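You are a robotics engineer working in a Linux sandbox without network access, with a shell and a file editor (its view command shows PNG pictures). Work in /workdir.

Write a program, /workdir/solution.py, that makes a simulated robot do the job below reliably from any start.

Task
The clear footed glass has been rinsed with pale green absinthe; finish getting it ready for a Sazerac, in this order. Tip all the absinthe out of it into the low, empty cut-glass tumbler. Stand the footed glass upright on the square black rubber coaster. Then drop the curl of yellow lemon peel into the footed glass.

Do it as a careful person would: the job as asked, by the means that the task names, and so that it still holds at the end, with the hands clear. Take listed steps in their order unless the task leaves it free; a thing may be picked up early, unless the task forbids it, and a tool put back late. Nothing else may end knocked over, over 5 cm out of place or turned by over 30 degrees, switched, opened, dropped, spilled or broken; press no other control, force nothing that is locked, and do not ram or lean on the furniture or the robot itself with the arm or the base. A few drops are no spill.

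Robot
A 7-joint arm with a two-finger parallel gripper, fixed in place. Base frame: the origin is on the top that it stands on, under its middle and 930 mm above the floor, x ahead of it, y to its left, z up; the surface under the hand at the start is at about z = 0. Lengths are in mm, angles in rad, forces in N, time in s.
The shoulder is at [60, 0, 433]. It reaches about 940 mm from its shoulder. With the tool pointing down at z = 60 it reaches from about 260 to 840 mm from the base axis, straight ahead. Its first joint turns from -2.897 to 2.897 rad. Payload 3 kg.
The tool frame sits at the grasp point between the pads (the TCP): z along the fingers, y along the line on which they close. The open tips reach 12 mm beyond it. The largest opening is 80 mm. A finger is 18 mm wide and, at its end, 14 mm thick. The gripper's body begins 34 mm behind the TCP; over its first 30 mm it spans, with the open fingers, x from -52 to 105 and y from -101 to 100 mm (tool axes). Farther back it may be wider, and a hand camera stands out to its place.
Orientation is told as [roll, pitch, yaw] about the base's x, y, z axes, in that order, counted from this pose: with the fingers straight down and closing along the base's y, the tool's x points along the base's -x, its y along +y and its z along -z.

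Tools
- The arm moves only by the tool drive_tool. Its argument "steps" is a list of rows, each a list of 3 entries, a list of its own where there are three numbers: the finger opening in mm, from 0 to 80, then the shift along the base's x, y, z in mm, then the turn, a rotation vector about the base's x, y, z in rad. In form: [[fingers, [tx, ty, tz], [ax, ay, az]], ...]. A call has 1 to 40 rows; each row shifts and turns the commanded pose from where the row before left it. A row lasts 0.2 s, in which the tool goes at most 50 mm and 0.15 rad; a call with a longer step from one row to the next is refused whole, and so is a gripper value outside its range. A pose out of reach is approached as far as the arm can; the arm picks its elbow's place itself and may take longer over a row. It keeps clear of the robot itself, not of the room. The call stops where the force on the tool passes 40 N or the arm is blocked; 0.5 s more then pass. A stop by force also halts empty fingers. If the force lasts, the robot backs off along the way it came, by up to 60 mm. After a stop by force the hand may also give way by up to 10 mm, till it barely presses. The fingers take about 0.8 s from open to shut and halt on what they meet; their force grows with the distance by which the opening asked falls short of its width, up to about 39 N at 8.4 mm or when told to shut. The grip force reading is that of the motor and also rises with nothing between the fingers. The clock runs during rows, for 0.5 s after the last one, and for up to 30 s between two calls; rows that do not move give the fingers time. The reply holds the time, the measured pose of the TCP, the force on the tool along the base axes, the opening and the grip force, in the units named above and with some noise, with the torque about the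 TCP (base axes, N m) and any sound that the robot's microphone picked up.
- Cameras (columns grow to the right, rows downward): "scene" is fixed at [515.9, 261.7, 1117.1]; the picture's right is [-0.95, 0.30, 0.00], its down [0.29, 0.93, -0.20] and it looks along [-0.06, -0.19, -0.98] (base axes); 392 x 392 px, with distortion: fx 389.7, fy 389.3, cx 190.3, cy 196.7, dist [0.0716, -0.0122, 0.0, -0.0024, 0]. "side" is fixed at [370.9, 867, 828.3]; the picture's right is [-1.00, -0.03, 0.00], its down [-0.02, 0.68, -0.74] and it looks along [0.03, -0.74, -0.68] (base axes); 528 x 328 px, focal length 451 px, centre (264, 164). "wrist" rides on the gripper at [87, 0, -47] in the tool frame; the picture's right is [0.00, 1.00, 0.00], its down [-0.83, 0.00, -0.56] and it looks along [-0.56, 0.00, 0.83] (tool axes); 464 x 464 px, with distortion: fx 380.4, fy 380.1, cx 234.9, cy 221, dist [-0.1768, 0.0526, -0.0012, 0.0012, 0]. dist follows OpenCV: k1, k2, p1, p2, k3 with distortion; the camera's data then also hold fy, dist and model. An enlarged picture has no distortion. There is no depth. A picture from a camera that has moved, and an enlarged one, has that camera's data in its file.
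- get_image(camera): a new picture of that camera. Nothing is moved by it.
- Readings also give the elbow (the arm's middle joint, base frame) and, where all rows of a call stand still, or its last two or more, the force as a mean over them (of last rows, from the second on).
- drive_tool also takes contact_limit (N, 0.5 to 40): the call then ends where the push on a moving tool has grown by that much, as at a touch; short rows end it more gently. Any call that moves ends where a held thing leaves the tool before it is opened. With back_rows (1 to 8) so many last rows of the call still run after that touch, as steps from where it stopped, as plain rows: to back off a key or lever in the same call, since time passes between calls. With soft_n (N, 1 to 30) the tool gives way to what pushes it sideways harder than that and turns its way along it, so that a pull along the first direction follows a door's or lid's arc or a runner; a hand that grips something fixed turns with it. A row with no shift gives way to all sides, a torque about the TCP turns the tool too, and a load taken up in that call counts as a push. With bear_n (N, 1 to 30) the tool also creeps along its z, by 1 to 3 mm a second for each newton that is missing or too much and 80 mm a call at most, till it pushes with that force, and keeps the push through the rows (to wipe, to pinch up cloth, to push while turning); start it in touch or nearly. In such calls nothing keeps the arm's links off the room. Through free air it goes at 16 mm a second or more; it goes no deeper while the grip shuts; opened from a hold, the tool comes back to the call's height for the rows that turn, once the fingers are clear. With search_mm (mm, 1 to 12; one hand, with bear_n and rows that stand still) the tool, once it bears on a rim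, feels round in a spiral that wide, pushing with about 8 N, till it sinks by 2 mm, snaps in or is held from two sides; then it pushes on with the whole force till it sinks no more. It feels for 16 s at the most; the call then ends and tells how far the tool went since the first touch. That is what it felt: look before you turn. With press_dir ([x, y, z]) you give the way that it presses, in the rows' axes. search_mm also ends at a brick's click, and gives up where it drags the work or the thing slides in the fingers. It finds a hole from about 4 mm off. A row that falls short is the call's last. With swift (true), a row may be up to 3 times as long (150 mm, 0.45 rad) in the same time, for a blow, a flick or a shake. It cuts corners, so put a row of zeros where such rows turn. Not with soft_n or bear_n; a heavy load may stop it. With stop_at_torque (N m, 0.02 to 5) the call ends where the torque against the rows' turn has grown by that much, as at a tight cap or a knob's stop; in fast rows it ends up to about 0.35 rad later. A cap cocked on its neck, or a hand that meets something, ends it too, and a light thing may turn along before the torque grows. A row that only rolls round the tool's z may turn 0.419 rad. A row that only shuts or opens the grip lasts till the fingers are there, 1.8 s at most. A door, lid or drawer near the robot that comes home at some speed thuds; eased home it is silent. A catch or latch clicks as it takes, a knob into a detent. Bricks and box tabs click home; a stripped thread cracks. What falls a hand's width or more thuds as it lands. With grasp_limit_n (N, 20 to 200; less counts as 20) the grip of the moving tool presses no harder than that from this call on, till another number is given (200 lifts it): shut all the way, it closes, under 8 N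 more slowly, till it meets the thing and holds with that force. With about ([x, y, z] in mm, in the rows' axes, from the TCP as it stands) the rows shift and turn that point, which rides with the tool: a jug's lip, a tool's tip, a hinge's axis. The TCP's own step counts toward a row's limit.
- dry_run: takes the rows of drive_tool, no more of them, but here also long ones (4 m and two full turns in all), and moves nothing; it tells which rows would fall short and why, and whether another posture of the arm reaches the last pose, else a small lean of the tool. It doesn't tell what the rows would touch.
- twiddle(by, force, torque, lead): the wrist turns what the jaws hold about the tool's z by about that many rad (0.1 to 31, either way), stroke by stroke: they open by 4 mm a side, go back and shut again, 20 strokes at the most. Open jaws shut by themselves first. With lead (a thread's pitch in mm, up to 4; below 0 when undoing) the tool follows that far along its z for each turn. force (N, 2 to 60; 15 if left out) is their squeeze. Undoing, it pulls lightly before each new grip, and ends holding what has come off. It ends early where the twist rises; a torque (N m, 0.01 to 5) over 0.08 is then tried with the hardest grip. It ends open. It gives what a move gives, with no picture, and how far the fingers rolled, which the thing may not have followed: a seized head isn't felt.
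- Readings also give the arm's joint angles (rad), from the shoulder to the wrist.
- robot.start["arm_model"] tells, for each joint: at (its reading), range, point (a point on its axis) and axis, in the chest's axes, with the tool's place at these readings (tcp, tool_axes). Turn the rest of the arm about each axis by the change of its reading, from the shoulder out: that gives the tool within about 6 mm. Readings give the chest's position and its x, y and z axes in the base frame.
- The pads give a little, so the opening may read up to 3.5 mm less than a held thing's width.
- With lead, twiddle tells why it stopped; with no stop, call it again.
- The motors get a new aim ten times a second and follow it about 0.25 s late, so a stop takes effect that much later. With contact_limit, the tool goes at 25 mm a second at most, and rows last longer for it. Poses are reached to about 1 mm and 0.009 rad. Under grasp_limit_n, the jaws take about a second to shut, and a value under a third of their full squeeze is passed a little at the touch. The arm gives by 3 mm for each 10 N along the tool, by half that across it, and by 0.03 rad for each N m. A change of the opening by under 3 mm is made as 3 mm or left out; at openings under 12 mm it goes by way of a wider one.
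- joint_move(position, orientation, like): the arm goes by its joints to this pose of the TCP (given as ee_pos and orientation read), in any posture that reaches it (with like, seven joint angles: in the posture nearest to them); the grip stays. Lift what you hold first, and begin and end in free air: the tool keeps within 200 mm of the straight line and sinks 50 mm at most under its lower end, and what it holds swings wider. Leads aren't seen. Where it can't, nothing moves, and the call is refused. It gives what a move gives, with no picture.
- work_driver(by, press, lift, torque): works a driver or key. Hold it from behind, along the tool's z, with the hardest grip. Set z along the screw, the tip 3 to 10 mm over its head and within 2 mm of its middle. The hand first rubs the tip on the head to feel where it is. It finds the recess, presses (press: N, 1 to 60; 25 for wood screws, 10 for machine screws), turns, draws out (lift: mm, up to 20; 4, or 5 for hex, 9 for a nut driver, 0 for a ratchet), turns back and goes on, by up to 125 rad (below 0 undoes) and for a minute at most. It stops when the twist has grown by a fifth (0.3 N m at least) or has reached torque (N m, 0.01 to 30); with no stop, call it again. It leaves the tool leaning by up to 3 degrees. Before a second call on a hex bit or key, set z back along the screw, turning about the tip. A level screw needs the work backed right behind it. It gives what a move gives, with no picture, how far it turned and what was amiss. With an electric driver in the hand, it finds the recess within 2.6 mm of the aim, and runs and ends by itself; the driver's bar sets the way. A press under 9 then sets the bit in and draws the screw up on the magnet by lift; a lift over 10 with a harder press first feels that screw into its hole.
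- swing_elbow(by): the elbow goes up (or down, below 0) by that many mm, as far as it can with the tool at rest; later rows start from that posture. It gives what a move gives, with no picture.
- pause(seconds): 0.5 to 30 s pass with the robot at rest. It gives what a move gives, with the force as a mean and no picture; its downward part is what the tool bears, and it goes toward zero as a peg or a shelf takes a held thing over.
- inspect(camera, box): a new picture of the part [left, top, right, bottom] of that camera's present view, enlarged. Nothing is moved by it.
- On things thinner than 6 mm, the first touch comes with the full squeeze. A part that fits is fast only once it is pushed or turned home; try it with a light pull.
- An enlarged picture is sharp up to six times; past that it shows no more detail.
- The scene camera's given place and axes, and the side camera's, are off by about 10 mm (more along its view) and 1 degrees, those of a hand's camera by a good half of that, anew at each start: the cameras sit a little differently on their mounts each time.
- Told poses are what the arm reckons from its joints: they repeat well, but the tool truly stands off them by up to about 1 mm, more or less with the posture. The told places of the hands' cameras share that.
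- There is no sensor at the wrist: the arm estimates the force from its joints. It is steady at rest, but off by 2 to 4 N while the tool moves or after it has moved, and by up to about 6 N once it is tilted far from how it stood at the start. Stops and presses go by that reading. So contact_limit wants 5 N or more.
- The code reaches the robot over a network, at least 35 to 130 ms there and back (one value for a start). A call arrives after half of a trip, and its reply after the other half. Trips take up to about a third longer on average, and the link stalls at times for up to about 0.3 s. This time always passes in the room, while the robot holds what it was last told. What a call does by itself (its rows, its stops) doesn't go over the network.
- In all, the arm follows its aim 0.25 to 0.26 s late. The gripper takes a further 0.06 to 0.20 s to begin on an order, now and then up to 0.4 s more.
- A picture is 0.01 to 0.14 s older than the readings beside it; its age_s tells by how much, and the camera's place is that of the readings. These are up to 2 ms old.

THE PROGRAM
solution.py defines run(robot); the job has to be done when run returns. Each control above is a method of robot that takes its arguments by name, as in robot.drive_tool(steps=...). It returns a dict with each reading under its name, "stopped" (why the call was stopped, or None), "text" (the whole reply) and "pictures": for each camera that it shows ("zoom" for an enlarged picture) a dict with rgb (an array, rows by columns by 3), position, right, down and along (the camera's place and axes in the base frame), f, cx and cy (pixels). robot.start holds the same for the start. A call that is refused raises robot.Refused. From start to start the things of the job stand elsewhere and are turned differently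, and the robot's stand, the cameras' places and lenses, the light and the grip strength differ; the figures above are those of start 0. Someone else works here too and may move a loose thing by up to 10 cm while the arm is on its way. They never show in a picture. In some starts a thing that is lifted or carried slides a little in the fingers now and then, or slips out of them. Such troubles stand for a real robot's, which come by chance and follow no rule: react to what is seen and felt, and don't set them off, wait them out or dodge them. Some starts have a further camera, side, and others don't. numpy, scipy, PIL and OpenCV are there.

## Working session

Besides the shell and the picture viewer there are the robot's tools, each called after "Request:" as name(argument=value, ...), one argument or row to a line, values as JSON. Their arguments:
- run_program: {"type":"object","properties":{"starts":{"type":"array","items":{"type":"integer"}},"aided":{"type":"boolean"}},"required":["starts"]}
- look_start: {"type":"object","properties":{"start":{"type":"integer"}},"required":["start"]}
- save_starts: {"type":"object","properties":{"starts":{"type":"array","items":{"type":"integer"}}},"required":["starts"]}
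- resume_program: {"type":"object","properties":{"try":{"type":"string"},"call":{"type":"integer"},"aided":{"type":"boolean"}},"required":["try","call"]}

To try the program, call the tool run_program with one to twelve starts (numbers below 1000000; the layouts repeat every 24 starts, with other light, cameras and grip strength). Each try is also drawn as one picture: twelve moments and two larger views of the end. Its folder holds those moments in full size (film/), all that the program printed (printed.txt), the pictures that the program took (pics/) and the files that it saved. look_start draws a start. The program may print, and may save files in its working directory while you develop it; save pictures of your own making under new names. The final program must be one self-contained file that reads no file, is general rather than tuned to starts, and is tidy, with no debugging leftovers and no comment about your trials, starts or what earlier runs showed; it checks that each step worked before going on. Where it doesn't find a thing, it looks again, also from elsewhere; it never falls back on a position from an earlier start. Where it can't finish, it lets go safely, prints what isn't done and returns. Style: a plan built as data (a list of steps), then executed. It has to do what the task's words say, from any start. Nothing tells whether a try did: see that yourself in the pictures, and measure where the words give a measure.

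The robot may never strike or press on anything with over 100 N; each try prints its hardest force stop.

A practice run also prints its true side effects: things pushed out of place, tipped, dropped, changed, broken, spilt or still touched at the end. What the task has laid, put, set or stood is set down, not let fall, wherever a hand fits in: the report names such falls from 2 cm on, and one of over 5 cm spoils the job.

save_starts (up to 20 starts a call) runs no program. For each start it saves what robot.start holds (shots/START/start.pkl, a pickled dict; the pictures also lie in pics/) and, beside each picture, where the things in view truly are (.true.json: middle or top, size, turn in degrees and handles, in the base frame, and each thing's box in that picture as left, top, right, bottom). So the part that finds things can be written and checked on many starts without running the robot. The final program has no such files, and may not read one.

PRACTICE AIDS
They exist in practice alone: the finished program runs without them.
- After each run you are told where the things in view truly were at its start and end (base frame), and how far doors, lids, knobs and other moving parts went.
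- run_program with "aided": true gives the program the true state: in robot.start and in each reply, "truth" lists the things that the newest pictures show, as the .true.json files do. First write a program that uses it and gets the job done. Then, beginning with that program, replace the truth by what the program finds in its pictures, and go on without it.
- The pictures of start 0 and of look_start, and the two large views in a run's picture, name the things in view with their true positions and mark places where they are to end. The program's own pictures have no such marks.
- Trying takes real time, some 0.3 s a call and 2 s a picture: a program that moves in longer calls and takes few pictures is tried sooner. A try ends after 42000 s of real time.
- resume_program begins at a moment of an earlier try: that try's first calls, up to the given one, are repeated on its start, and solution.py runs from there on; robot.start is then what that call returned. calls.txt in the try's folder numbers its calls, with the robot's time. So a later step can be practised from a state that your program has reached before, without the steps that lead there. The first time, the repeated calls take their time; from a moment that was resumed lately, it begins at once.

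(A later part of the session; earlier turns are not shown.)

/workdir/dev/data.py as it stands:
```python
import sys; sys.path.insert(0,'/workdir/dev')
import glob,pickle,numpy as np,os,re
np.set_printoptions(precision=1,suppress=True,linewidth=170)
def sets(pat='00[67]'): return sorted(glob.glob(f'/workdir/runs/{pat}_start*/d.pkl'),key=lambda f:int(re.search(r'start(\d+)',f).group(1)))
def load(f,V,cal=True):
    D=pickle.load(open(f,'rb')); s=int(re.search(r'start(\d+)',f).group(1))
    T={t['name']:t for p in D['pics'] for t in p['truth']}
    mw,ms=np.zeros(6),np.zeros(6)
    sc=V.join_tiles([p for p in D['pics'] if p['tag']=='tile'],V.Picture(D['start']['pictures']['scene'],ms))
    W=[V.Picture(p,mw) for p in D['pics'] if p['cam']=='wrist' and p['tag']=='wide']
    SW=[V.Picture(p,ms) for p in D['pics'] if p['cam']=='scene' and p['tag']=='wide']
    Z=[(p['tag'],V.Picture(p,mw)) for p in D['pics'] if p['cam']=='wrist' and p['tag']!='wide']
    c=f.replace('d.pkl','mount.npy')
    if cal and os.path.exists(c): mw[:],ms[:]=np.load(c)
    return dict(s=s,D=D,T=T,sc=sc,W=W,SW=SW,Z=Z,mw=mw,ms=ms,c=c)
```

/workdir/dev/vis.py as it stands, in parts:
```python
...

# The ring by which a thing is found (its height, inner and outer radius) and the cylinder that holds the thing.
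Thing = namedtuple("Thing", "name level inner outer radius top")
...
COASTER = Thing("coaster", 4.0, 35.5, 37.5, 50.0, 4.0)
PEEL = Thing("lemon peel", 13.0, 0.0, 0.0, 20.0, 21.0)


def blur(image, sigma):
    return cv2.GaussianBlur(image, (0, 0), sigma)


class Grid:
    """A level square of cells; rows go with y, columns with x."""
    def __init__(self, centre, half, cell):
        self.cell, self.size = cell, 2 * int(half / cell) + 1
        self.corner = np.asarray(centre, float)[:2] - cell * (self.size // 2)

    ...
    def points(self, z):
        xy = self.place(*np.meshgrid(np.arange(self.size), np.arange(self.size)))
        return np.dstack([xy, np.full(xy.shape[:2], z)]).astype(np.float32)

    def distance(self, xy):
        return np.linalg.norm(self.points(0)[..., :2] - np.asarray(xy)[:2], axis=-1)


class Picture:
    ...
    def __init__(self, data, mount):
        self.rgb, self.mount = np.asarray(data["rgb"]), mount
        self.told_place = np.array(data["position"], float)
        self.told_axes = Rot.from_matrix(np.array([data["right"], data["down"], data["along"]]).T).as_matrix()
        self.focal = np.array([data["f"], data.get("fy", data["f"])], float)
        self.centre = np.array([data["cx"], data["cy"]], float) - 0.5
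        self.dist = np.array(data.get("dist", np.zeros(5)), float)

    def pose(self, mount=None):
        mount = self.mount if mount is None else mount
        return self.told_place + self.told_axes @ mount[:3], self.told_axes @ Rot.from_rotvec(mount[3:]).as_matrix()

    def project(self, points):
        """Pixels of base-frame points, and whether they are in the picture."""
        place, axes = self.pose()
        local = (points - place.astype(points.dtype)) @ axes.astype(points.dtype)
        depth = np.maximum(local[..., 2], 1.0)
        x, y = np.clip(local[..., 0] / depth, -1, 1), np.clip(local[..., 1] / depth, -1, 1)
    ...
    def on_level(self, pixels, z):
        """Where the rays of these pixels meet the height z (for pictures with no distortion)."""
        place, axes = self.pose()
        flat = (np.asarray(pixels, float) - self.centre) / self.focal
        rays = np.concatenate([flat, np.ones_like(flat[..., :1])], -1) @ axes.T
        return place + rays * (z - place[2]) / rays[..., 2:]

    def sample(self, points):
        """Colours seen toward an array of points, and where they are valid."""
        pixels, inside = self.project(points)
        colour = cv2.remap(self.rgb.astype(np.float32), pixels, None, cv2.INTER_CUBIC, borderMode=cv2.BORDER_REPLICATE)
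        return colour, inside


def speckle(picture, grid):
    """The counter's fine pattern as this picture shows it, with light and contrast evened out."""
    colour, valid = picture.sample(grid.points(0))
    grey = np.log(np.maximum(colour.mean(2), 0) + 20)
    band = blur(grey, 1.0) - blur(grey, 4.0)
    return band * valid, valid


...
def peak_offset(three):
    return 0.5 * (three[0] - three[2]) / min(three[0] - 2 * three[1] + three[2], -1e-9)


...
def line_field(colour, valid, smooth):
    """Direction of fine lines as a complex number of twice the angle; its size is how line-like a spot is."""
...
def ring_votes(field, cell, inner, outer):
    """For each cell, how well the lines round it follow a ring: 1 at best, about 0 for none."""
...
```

View /workdir/pics/m.png

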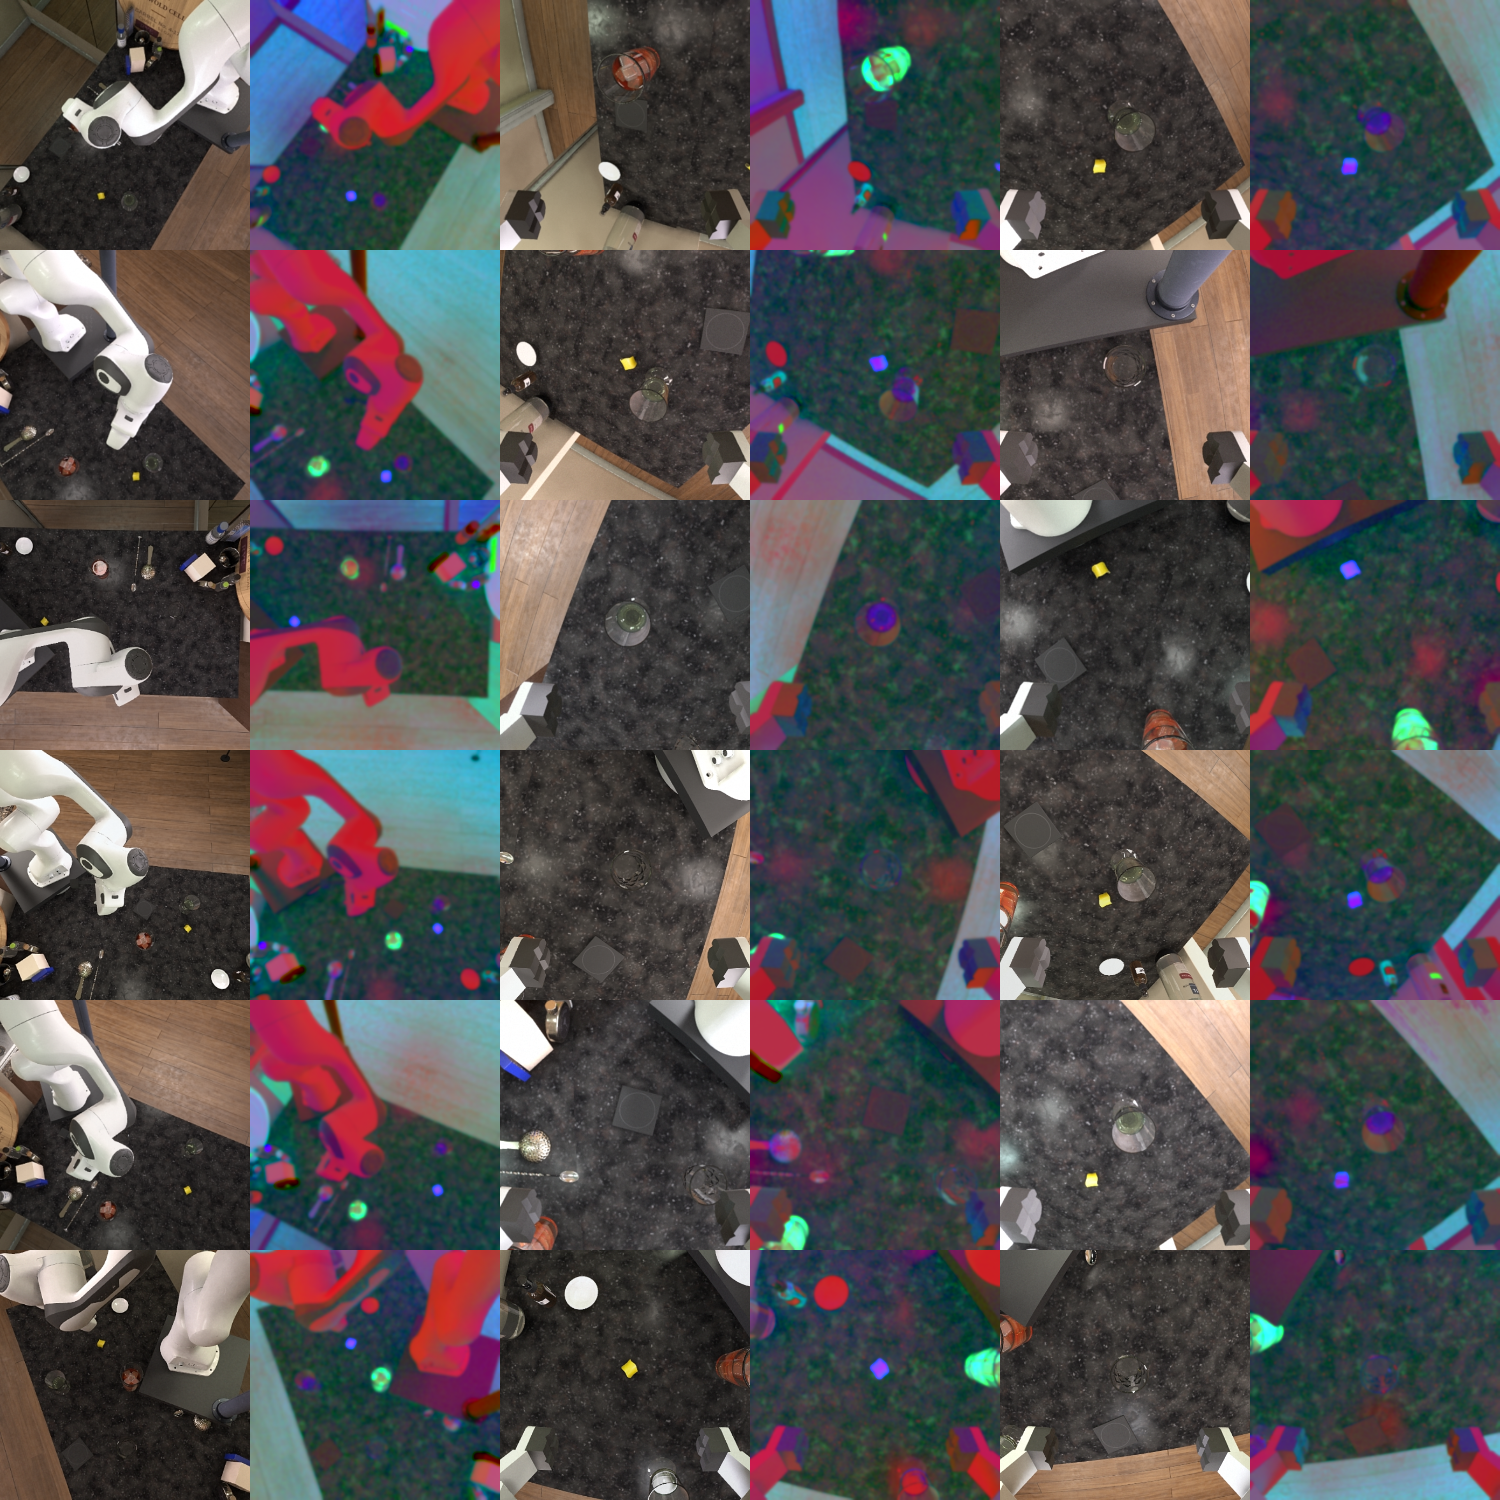

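```bash
cd /workdir; cat >> dev/vis.py <<'E'


def tones(rgb):
    """Brightness, redness and yellowness, on a log scale."""
    log = np.log(np.maximum(rgb, 0) + 10)
    return np.stack([log.mean(-1), log[..., 0] - log[..., 1], log[..., 1] - log[..., 2]], -1)


def counter_tone(picture):
    """The tones of the counter, which is the darkest wide surface in view."""
    small = tones(cv2.resize(picture.rgb, (60, 60), interpolation=cv2.INTER_AREA).astype(np.float32))
    return np.median(small[small[..., 0] <= np.percentile(small[..., 0], 35)], 0)


def disc(radius):
    return cv2.getStructuringElement(cv2.MORPH_ELLIPSE, (2 * int(radius) + 1,) * 2)


def wide_parts(mask, radius):
    return cv2.morphologyEx(mask.astype(np.uint8), cv2.MORPH_OPEN, disc(radius)) > 0


def bare_cells(pictures, grid):
    """For each picture, the cells toward which it sees nothing but the counter or the floor."""
    stony, floors, patterns = [], [], []
    for picture in pictures:
        colour, valid = picture.sample(grid.points(0))
        light, red, yellow = np.moveaxis(tones(blur(colour, 2)) - counter_tone(picture), -1, 0)
        around = cv2.resize(ndimage.median_filter(light[::8, ::8], 13), light.shape)
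        stony.append(valid & (light < 1.0) & (light - around < 0.42) & (np.abs(red) < 0.09) & (np.abs(yellow) < 0.09))
        wooden = valid & (red > 0.07) & (red < 0.33) & (yellow > 0.5 * red) & (yellow < 1.7 * red) & (light < 1.3)
        floors.append(wide_parts(blur(wooden.astype(np.float32), 3) > 0.6, 45 / grid.cell))
        band = speckle(picture, grid)[0]
        patterns.append(band / np.sqrt(blur(band * band, 4) + 1e-6))
    bare = []
    for i, picture in enumerate(pictures):
        matched, compared = np.zeros((2, grid.size, grid.size), bool)
        for j, other in enumerate(pictures):
            if min(picture.focal[0] / picture.told_place[2], other.focal[0] / other.told_place[2]) > 0.6 and i != j:
                compared |= stony[j]
                matched |= stony[j] & (blur(patterns[i] * patterns[j], 4) > 0.62)
        bare.append(stony[i] & matched | wide_parts(stony[i] & (matched | ~compared), 30 / grid.cell) | floors[i])
    return bare


def carve(pictures, grid, ceiling):
    """For each cell, the lowest height at which some picture looks through it onto bare ground."""
    ground = Grid(grid.centre, grid.cell * grid.size / 2, 1.5)
    heights = np.full((grid.size, grid.size), ceiling, np.float32)
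    for picture, bare in zip(pictures, bare_cells(pictures, ground)):
        eye = picture.pose()[0]
        for z in np.arange(0, ceiling, grid.cell):
            cells = (eye[:2] + (grid.points(0)[..., :2] - eye[:2]) * eye[2] / (eye[2] - z) - ground.corner) / ground.cell
            through = cv2.remap(bare.astype(np.uint8), cells.astype(np.float32), None, cv2.INTER_NEAREST) > 0
            heights[through] = np.minimum(heights[through], z)
    return heights
E
python3 - <<'E'
s=open('/workdir/dev/vis.py').read()
s=s.replace("        self.corner = np.asarray(centre, float)[:2] - cell * (self.size // 2)","        self.centre = np.asarray(centre, float)[:2]\n        self.corner = self.centre - cell * (self.size // 2)")
open('/workdir/dev/vis.py','w').write(s)
E
cat > /tmp/c2.py <<'E'
import sys; sys.path.insert(0,'/workdir/dev')
import data,vis as V,cv2,numpy as np,time
ims=[]
for f in data.sets():
    if len(sys.argv)>1 and f.split('start')[1].split('/')[0] not in sys.argv[1:]: continue
    d=data.load(f,V); t=time.time()
    P=np.array([d['T'][k]['centre'][:2] for k in('footed glass','cut-glass tumbler','rubber coaster','lemon peel')])
    g=V.Grid((P.min(0)+P.max(0))/2,700,6); H=V.carve([d['sc']]+d['W']+d['SW'][::2],g,300.)
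    im=cv2.applyColorMap((np.sqrt(H/300)*255).astype(np.uint8),cv2.COLORMAP_JET); im=cv2.resize(im,None,fx=1.6,fy=1.6,interpolation=cv2.INTER_NEAREST)
    for p in list(P)+[[0,0]]: cv2.circle(im,tuple(((p-g.corner)/6*1.6).astype(int)),10,(255,255,255),1)
    cv2.putText(im,str(d['s']),(5,20),0,.7,(255,255,255)); ims.append(im); print(d['s'],time.time()-t)
while len(ims)%4: ims.append(ims[0]*0)
cv2.imwrite('pics/m.png',np.vstack([np.hstack(ims[i:i+4]) for i in range(0,len(ims),4)]))
E
python3 /tmp/c2.py 0 2 4 11 25 27 29 30 31 32 33 34 | tail -2
```

```text
33 4.511059761047363
34 4.194237232208252
```

View /workdir/pics/m.png

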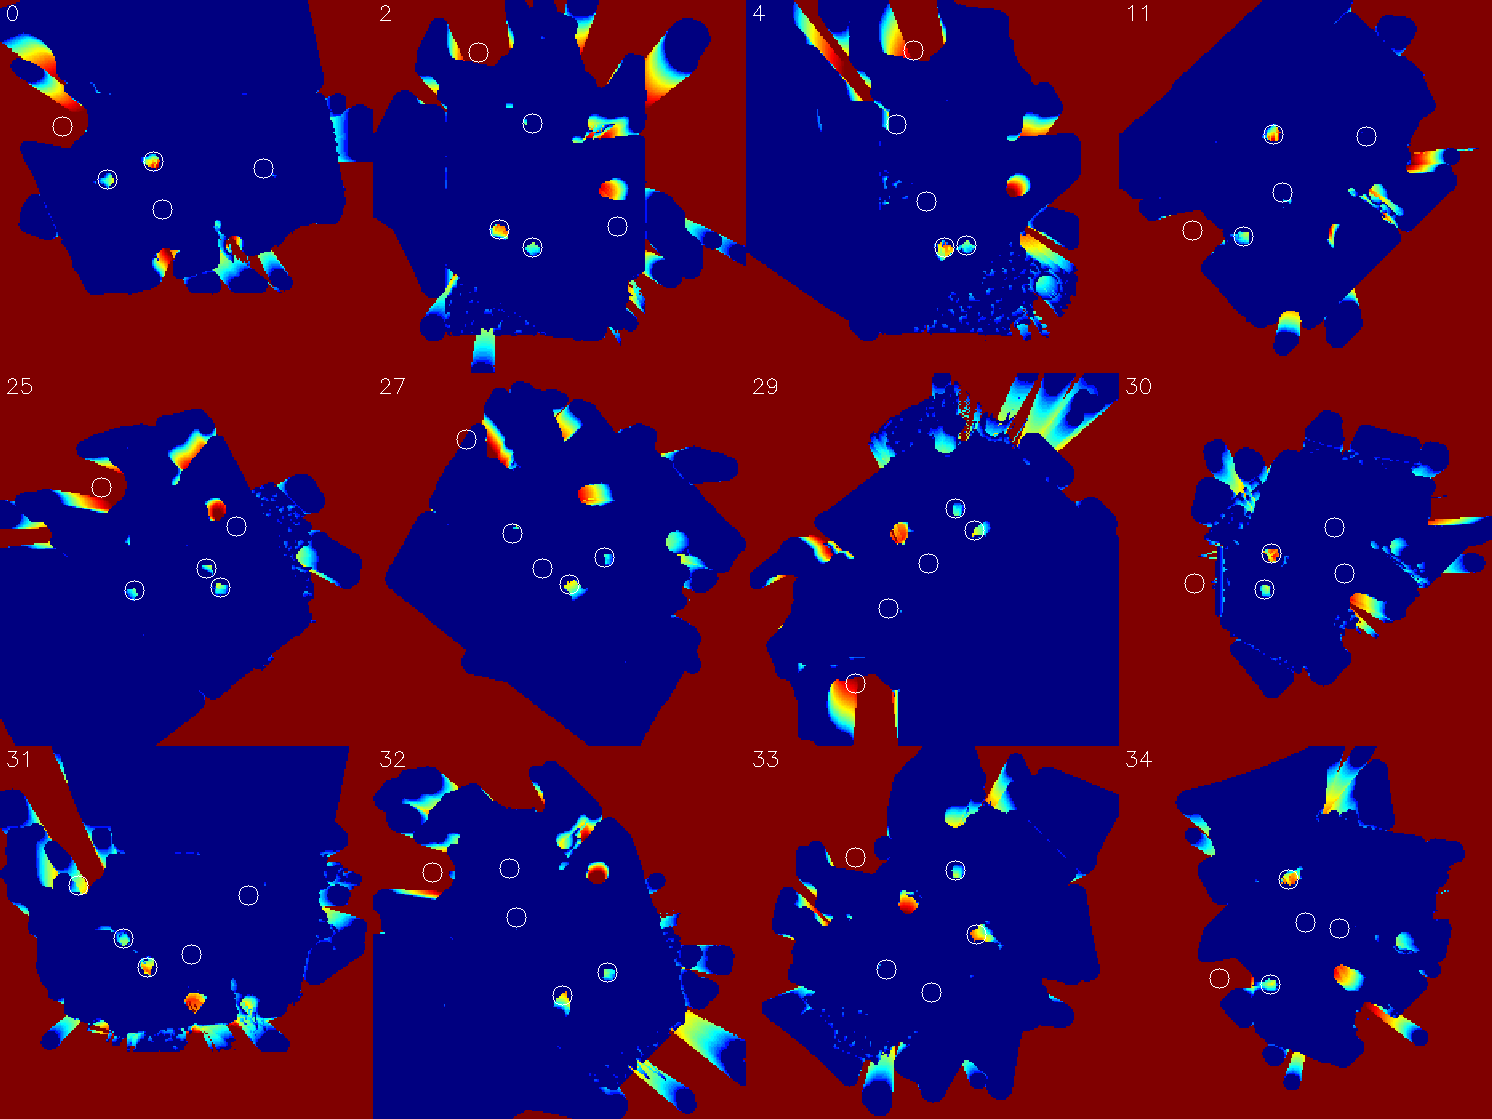

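```bash
cd /workdir; python3 - <<'E'
s=open('/workdir/dev/vis.py').read()
s=s.replace('''PEEL = Thing("lemon peel", 13.0, 0.0, 0.0, 20.0, 21.0)''','''PEEL = Thing("lemon peel", 13.0, 0.0, 0.0, 20.0, 21.0)
MIXER = Thing("mixing glass", 148.0, 39.5, 42.5, 43.0, 149.0)''')
s=s.replace('''        self.dist = np.array(data.get("dist", np.zeros(5)), float)
''','''        self.dist = np.array(data.get("dist", np.zeros(5)), float)
        self.free = np.ones(self.rgb.shape[:2], np.uint8)

    def hide(self, centres, radii):
        """Marks what lies behind these spheres as not seen."""
        place, axes = self.pose()
        for pixel, depth, radius in zip(self.project(centres)[0], (centres - place) @ axes[:, 2], radii):
            if depth > 2 * radius:
                cv2.circle(self.free, tuple(map(int, pixel)), int(1.15 * radius * self.focal[0] / depth) + 1, 0, -1)
        return self
''')
s=s.replace('''        return colour, inside
''','''        return colour, inside & (cv2.remap(self.free, pixels, None, cv2.INTER_NEAREST) > 0)
''')
s+='''

def ring_looks(picture, xy, thing, reference):
    """Tones and grain of what the camera sees in the middle of a thing that stands at xy, and of its surroundings."""
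    grid = Grid(xy, 75, 1.0)
    radius = grid.distance(xy)
    colour, valid = picture.sample(grid.points(0.4 * thing.level))
    tone = tones(colour) - reference
    grain = np.abs(blur(tone[..., 0], 1.0) - blur(tone[..., 0], 4.0))
    middle, around = valid & (radius < 24), valid & (radius > 62)
    if min(middle.sum(), around.sum()) < 300:
        return None
    return np.r_[np.median(tone[middle], 0), np.median(grain[middle]) / np.median(grain[around]), np.percentile(tone[around][:, 0], 30), np.median(grain[around])]


def rings(picture, thing, centre, half):
    """Places within a square where the thing's ring shows, with their votes, the best first."""
    grid = Grid(centre, half + thing.outer + 10, 0.8)
    votes = ring_votes(line_field(*picture.sample(grid.points(thing.level)), 2), grid.cell, thing.inner, thing.outer)
    rows, columns = np.nonzero((votes == ndimage.maximum_filter(votes, 31)) & (votes > 0.2))
    found = []
    for row, column in zip(rows, columns):
        if np.abs(grid.place(column, row) - grid.centre).max() <= half:
            fine = column + peak_offset(votes[row, column - 1:column + 2]), row + peak_offset(votes[row - 1:row + 2, column])
            found.append((votes[row, column], grid.place(*fine)))
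    return sorted(found, key=lambda pair: -pair[0])
'''
open('/workdir/dev/vis.py','w').write(s)
E
cat > /tmp/c3.py <<'E'
import sys; sys.path.insert(0,'/workdir/dev')
import data,vis as V,cv2,numpy as np,time,pickle
np.set_printoptions(precision=2,suppress=True,linewidth=170)
N={V.GLASS:'footed glass',V.TUMBLER:'cut-glass tumbler',V.COASTER:'rubber coaster',V.MIXER:'mixing glass'}
out=[]
for f in data.sets():
    d=data.load(f,V); T=d['T']
    for kind,p in [('sc',d['sc'])]+[('z',z) for _,z in d['Z']]+[('w',z) for z in d['W']]:
        ref=V.counter_tone(p); c=p.on_level(np.array(p.rgb.shape[1::-1])/2,40)
        for th,k in N.items():
            if k not in T: continue
            for rank,(v,xy) in enumerate(V.rings(p,th,c,{'sc':620,'z':130,'w':250}[kind])[:12]):
                L=V.ring_looks(p,xy,th,ref)
                if L is None: continue
                out.append((d['s'],kind,th.name,rank,v,xy-T[k]['centre'][:2],L))
pickle.dump(out,open('/tmp/rings.pkl','wb'))
for kind in('sc','z','w'):
  for th in N:
    o=[x for x in out if x[1]==kind and x[2]==th.name and np.linalg.norm(x[5])<6]
    if not o: continue
    A=np.array([np.r_[x[3],x[4],np.linalg.norm(x[5]),x[6]] for x in o]); print(kind,th.name,len(o),'\n',np.percentile(A,[0,50,100],axis=0))
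E
time python3 /tmp/c3.py
```

```text
sc footed glass 14 
 [[ 0.    0.87  0.13  0.24 -0.08  0.13  0.96 -0.1   0.03]
 [ 0.    0.91  0.76  0.34 -0.06  0.16  1.3  -0.02  0.04]
 [ 2.    0.93  2.17  0.49 -0.05  0.17  1.94  0.13  0.04]]
sc tumbler 14 
 [[ 1.    0.57  0.38  0.11 -0.    0.01  0.62 -0.16  0.03]
 [ 3.    0.66  1.83  0.25  0.01  0.02  0.73 -0.04  0.04]
 [ 5.    0.84  3.62  0.69  0.03  0.03  5.44  0.31  0.04]]
sc coaster 14 
 [[ 0.    0.57  0.15  0.2  -0.06 -0.04  0.05 -0.08  0.03]
 [ 0.    0.91  0.65  0.28 -0.02 -0.01  0.09 -0.01  0.03]
 [ 5.    0.94  2.34  0.35 -0.01  0.03  0.2   0.04  0.04]]
sc mixing glass 14 
 [[ 0.    0.77  0.23  0.7  -0.01  0.02  0.95 -0.12  0.03]
 [ 0.    0.85  0.76  0.84  0.26  0.1   2.13  0.03  0.03]
 [ 1.    0.92  2.52  1.36  0.33  0.15  2.78  0.14  0.04]]
z footed glass 25 
 [[ 0.    0.23  0.05  0.29 -0.09  0.13  0.61 -0.05  0.04]
 [ 0.    0.86  1.05  0.37 -0.07  0.18  1.14  0.04  0.04]
 [ 0.    0.9   1.81  0.58 -0.05  0.19  1.79  0.08  0.06]]
z tumbler 25 
 [[ 0.    0.26  0.35  0.22 -0.    0.02  0.51 -0.03  0.03]
 [ 0.    0.58  1.69  0.3   0.01  0.03  0.77  0.04  0.04]
 [ 1.    0.7   2.77  0.38  0.02  0.05  1.09  0.14  0.04]]
z coaster 17 
 [[ 0.    0.42  0.05  0.29 -0.03 -0.01  0.04 -0.06  0.03]
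 [ 0.    0.8   0.59  0.36 -0.02  0.01  0.08  0.03  0.04]
 [ 1.    0.85  1.69  0.44 -0.02  0.02  0.2   0.08  0.04]]
z mixing glass 2 
 [[0.   0.49 0.82 0.84 0.24 0.08 1.94 0.02 0.02]
 [0.   0.51 0.94 0.88 0.25 0.09 2.27 0.08 0.03]
 [0.   0.53 1.06 0.93 0.25 0.1  2.61 0.15 0.04]]
w footed glass 52 
 [[ 0.    0.26  0.08  0.22 -0.09 -0.03  0.73 -0.09  0.03]
 [ 0.    0.83  0.9   0.4  -0.06  0.16  1.2   0.02  0.04]
 [ 8.    0.89  2.04  1.5  -0.03  0.19  2.76  0.18  0.05]]
w tumbler 38 
 [[ 0.    0.29  0.08  0.14 -0.    0.01  0.52 -0.09  0.03]
 [ 0.    0.52  1.66  0.28  0.01  0.03  0.8   0.    0.04]
 [ 8.    0.65  3.76  0.49  0.02  0.04  1.63  0.15  0.05]]
w coaster 53 
 [[ 0.    0.36  0.17  0.19 -0.06 -0.03  0.05 -0.08  0.03]
 [ 0.    0.73  0.77  0.35 -0.02  0.    0.13  0.03  0.04]
 [ 3.    0.85  1.9   0.48 -0.01  0.03  0.89  0.25  0.04]]
w mixing glass 19 
 [[ 0.    0.22  0.28  0.61  0.19  0.06  0.91 -0.03  0.02]
 [ 0.    0.52  1.41  0.74  0.31  0.15  1.89  0.07  0.04]
 [10.    0.81  4.45  1.08  0.48  0.22  2.81  0.19  0.05]]
real	2m6.550s
user	2m15.273s
sys	0m4.864s
```

```bash
cd /workdir; cat > /tmp/c4.py <<'E'
import pickle,numpy as np
np.set_printoptions(precision=2,suppress=True,linewidth=170)
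out=pickle.load(open('/tmp/rings.pkl','rb'))
def ok(n,L):
    light,red,yel,gr,al,ag=L
    if not(-.25<al<.45 and .018<ag<.08): return False
    return {'footed glass':yel-red>.13 and red<0 and light<1,'tumbler':abs(red)<.05 and abs(yel)<.075 and light<.85 and gr>.4,'coaster':gr<.3 and .05<light<.7 and abs(red)<.09 and abs(yel)<.07,'mixing glass':red>.12 and light>.5}[n]
for kind in('sc','z','w'):
  for n in('footed glass','tumbler','coaster','mixing glass'):
    o=[x for x in out if x[1]==kind and x[2]==n]
    tp=[x for x in o if np.linalg.norm(x[5])<6]; fp=sorted([x for x in o if np.linalg.norm(x[5])>=6 and ok(n,x[6])],key=lambda x:-x[4])
    print(kind,n,'tp',np.sort([x[4] for x in tp if ok(n,x[6])])[:5],'rej',[(x[0],round(float(x[4]),2),x[6]) for x in tp if not ok(n,x[6])][:3],'\n   fp',[(x[0],round(float(x[4]),2),int(np.linalg.norm(x[5]))) for x in fp[:6]])
E
python3 /tmp/c4.py
```

```text
sc footed glass tp [0.87 0.88 0.88 0.89 0.9 ] rej [] 
   fp [(32, 0.47, 858)]
sc tumbler tp [0.57 0.6  0.61 0.62 0.64] rej [] 
   fp [(27, 0.98, 550), (0, 0.54, 484), (31, 0.5, 206), (31, 0.5, 469), (27, 0.47, 625), (32, 0.47, 342)]
sc coaster tp [0.57 0.81 0.87 0.87 0.88] rej [] 
   fp [(34, 0.49, 545), (32, 0.47, 245)]
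sc mixing glass tp [0.77 0.8  0.82 0.83 0.84] rej [(11, 0.85, array([ 1.31, -0.01,  0.02,  1.18,  0.07,  0.03], dtype=float32)), (37, 0.86, array([1.36, 0.05, 0.05, 0.95, 0.11, 0.03], dtype=float32))] 
   fp [(4, 0.66, 672), (31, 0.39, 557), (25, 0.37, 679)]
z footed glass tp [0.23 0.81 0.82 0.83 0.83] rej [] 
   fp []
z tumbler tp [0.26 0.45 0.49 0.51 0.51] rej [] 
   fp [(31, 0.53, 348), (2, 0.52, 443), (29, 0.3, 412), (27, 0.29, 266), (37, 0.29, 142), (31, 0.28, 389)]
z coaster tp [0.42 0.44 0.58 0.72 0.76] rej [] 
   fp [(2, 0.27, 638), (37, 0.27, 135), (36, 0.25, 430), (4, 0.24, 430)]
z mixing glass tp [0.49 0.53] rej [] 
   fp [(4, 0.24, 579)]
w footed glass tp [0.26 0.33 0.37 0.43 0.43] rej [(33, 0.38, array([ 1.5 , -0.05, -0.03,  2.18,  0.02,  0.04], dtype=float32))] 
   fp [(2, 0.29, 505), (31, 0.27, 157), (36, 0.26, 189), (30, 0.26, 459), (0, 0.24, 353), (31, 0.21, 288)]
w tumbler tp [0.29 0.31 0.32 0.35 0.36] rej [] 
   fp [(32, 0.95, 553), (37, 0.94, 517), (4, 0.93, 726), (25, 0.93, 598), (31, 0.93, 694), (2, 0.92, 633)]
w coaster tp [0.5  0.55 0.58 0.59 0.59] rej [(34, 0.36, array([ 0.36, -0.03,  0.02,  0.89,  0.25,  0.03], dtype=float32))] 
   fp [(0, 0.41, 263), (33, 0.4, 209), (30, 0.35, 211), (25, 0.34, 472), (0, 0.32, 196), (30, 0.28, 493)]
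w mixing glass tp [0.22 0.25 0.28 0.28 0.3 ] rej [] 
   fp [(4, 0.41, 559), (29, 0.37, 504), (0, 0.31, 23), (31, 0.3, 616), (29, 0.3, 516), (34, 0.29, 19)]
```

```bash
cd /workdir; python3 - <<'E'
s=open('/workdir/dev/vis.py').read()
i=s.index('def ring_looks')
s=s[:i]+'''def looks_like(picture, thing, xy):
    """Whether colour and grain, in a ring's middle and round it, are those of the thing on the counter."""
    grid = Grid(xy, 75, 1.0)
    radius = grid.distance(xy)
    colour, valid = picture.sample(grid.points(0.4 * thing.level))
    middle, around = valid & (radius < 24), valid & (radius > 62)
    if min(middle.sum(), around.sum()) < 300:
        return False
    tone = tones(colour) - counter_tone(picture)
    grain = np.abs(blur(tone[..., 0], 1.0) - blur(tone[..., 0], 4.0))
    if not (-0.25 < np.percentile(tone[around, 0], 30) < 0.45 and 0.015 < np.median(grain[around]) < 0.08):
        return False
    light, red, yellow = np.median(tone[middle], 0)
    smooth = np.median(grain[middle]) < 0.35 * np.median(grain[around])
    grey = abs(red) < 0.08 and abs(yellow) < 0.08 and yellow - red < 0.1 and light < 0.85
    return {GLASS: yellow - red > 0.12 and red < 0,
            EMPTY_GLASS: light < 0.9,
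            TUMBLER: grey and not smooth,
            COASTER: grey and smooth,
            MIXER: light > 0.5 and (red > 0.12 or light > 1.1)}[thing]


def rings(picture, thing, centre, half):
    """Places within a square where the thing's ring shows, the best first."""
    grid = Grid(centre, half + thing.outer + 10, 0.8)
    votes = ring_votes(line_field(*picture.sample(grid.points(thing.level)), 2), grid.cell, thing.inner, thing.outer)
    rows, columns = np.nonzero((votes == ndimage.maximum_filter(votes, 31)) & (votes > thing.votes))
    for row, column in sorted(zip(rows, columns), key=lambda cell: -votes[cell]):
        if np.abs(grid.place(column, row) - grid.centre).max() <= half:
            yield grid.place(column + peak_offset(votes[row, column - 1:column + 2]),
                             row + peak_offset(votes[row - 1:row + 2, column]))


def lemon_yellow(colour, picture):
    light, red, yellow = np.moveaxis(tones(colour) - counter_tone(picture), -1, 0)
    return (yellow > 0.5) & (red > -0.15) & (red < 0.3 * yellow) & (light > 0.5)


def yellow_patches(picture, level, centre, half):
    """Middles of the lemon-yellow patches that are about as large as the peel, the largest first."""
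    grid = Grid(centre, half + 25, 0.8)
    colour, valid = picture.sample(grid.points(level))
    yellow = wide_parts(lemon_yellow(colour, picture) & valid, 1)
    labels, count = ndimage.label(cv2.dilate(yellow.astype(np.uint8), disc(14)))
    hulls = [cv2.moments(cv2.convexHull(np.argwhere(yellow & (labels == k + 1))[:, ::-1].astype(np.float32))) for k in range(count)]
    return [grid.place(m["m10"] / m["m00"], m["m01"] / m["m00"]) for m in sorted(hulls, key=lambda m: -m["m00"])
            if 250 < m["m00"] * grid.cell ** 2 < 2200]


def sightings(picture, thing, centre, half):
    """Places within a square where the picture shows the thing, the likeliest first."""
    if thing is PEEL:
        return yellow_patches(picture, PEEL.level, centre, half)
    return [xy for xy in rings(picture, thing, centre, half) if looks_like(picture, thing, xy)]


def curl_direction(picture, xy):
    """The direction across the peel's arch in degrees: the one in which its shading changes."""
    grid = Grid(xy, 9, 0.5)
    shade = blur(picture.sample(grid.points(18))[0].sum(-1), 2)
    dy, dx = np.gradient(shade)
    return np.degrees(np.angle(((dx + 1j * dy) ** 2).sum()) / 2)
'''
i=s.index('# The ring by which'); j=s.index('def blur')
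s=s[:i]+'''# The ring by which a thing is found (its height, its radii, the votes it needs) and the cylinder that holds the thing.
Thing = namedtuple("Thing", "name level inner outer votes radius top")
GLASS = Thing("footed glass", 115.0, 36.2, 38.6, 0.5, 38.5, 116.0)
EMPTY_GLASS = Thing("emptied glass", 119.0, 36.2, 38.6, 0.5, 38.5, 120.0)
TUMBLER = Thing("tumbler", 82.0, 33.8, 37.0, 0.38, 38.0, 83.0)
COASTER = Thing("coaster", 4.0, 35.5, 37.5, 0.38, 50.0, 4.0)
PEEL = Thing("lemon peel", 13.0, 0.0, 0.0, 0.0, 20.0, 21.0)
MIXER = Thing("mixing glass", 148.0, 39.5, 42.5, 0.45, 43.0, 149.0)


'''+s[j:]
open('/workdir/dev/vis.py','w').write(s)
E
cat > /tmp/c5.py <<'E'
import sys; sys.path.insert(0,'/workdir/dev')
import data,vis as V,cv2,numpy as np,time,pickle
for f in data.sets():
    d=data.load(f,V); t=d['T']['lemon peel']; c=np.array(t['corners']); a=(c[1]-c[2]+c[0]-c[3])[:2]; a=np.degrees(np.arctan2(a[1],a[0]))
    z=[p for k,p in d['Z'] if k=='lemon peel'][0]; P=np.array(t['centre'][:2])
    A=V.sightings(d['sc'],V.PEEL,d['sc'].told_place,700); B=V.sightings(z,V.PEEL,P,100)
    print(d['s'],[x-P for x in A],[x-P for x in B],round((V.curl_direction(z,B[0])-a+90)%180-90),[[round((V.curl_direction(w,x)-a+90)%180-90) for x in V.sightings(w,V.PEEL,P,50)] for w in d['W']])
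E
python3 /tmp/c5.py | sed 's/array//g'
```

```text
0 [([ 0.5, -1. ])] [([ 0.4, -0.1])] 5 [[], [0], [7], [4]]
2 [([-1.8, -1.2])] [([-2.5, -1. ])] 3 [[], [], [2], [1]]
4 [([-1. , -1.3])] [([-2.6, -2. ])] 4 [[1], [-2], [10], []]
11 [([-1. , -1.1])] [([-1.6, -1. ])] 6 [[], [], [6], [4]]
25 [([-0.2,  2.3])] [([-1.2,  2.2])] 4 [[10], [36], [], [1], [], []]
27 [([-2.8,  0.1])] [([-3.1,  0. ])] 4 [[5], [5], [1], [-5], [], [-20]]
29 [([1.5, 1.2])] [([4.7, 6.4])] -19 [[], [], [-4], [-4], [-2], [-1]]
30 [([ 0.6, -2.4])] [([-1.1, -1. ])] 6 [[1], [4], [], [], [2], [5]]
31 [([-0.7, -1.4])] [([ 0.4, -0.1])] 5 [[], [], [43], [5], [8], [2]]
32 [([-0.3,  1.1])] [([-2.3,  1.2])] 6 [[], [5], [], [], [7], [-4]]
33 [([1.4, 1. ])] [([0.4, 0.5])] 7 [[8], [3], [0], [], [], []]
34 [([-0.7, -2.4])] [([-3.4, -1.1])] 7 [[], [], [6], [], [], [7]]
36 [([ 0.8, -1.4])] [([ 0.2, -0.9])] 1 [[], [], [], [], [], [2]]
37 [([-1.7,  0.9])] [([-2.1,  1.2])] 2 [[4], [], [3], [1], [-1], [-27]]
```

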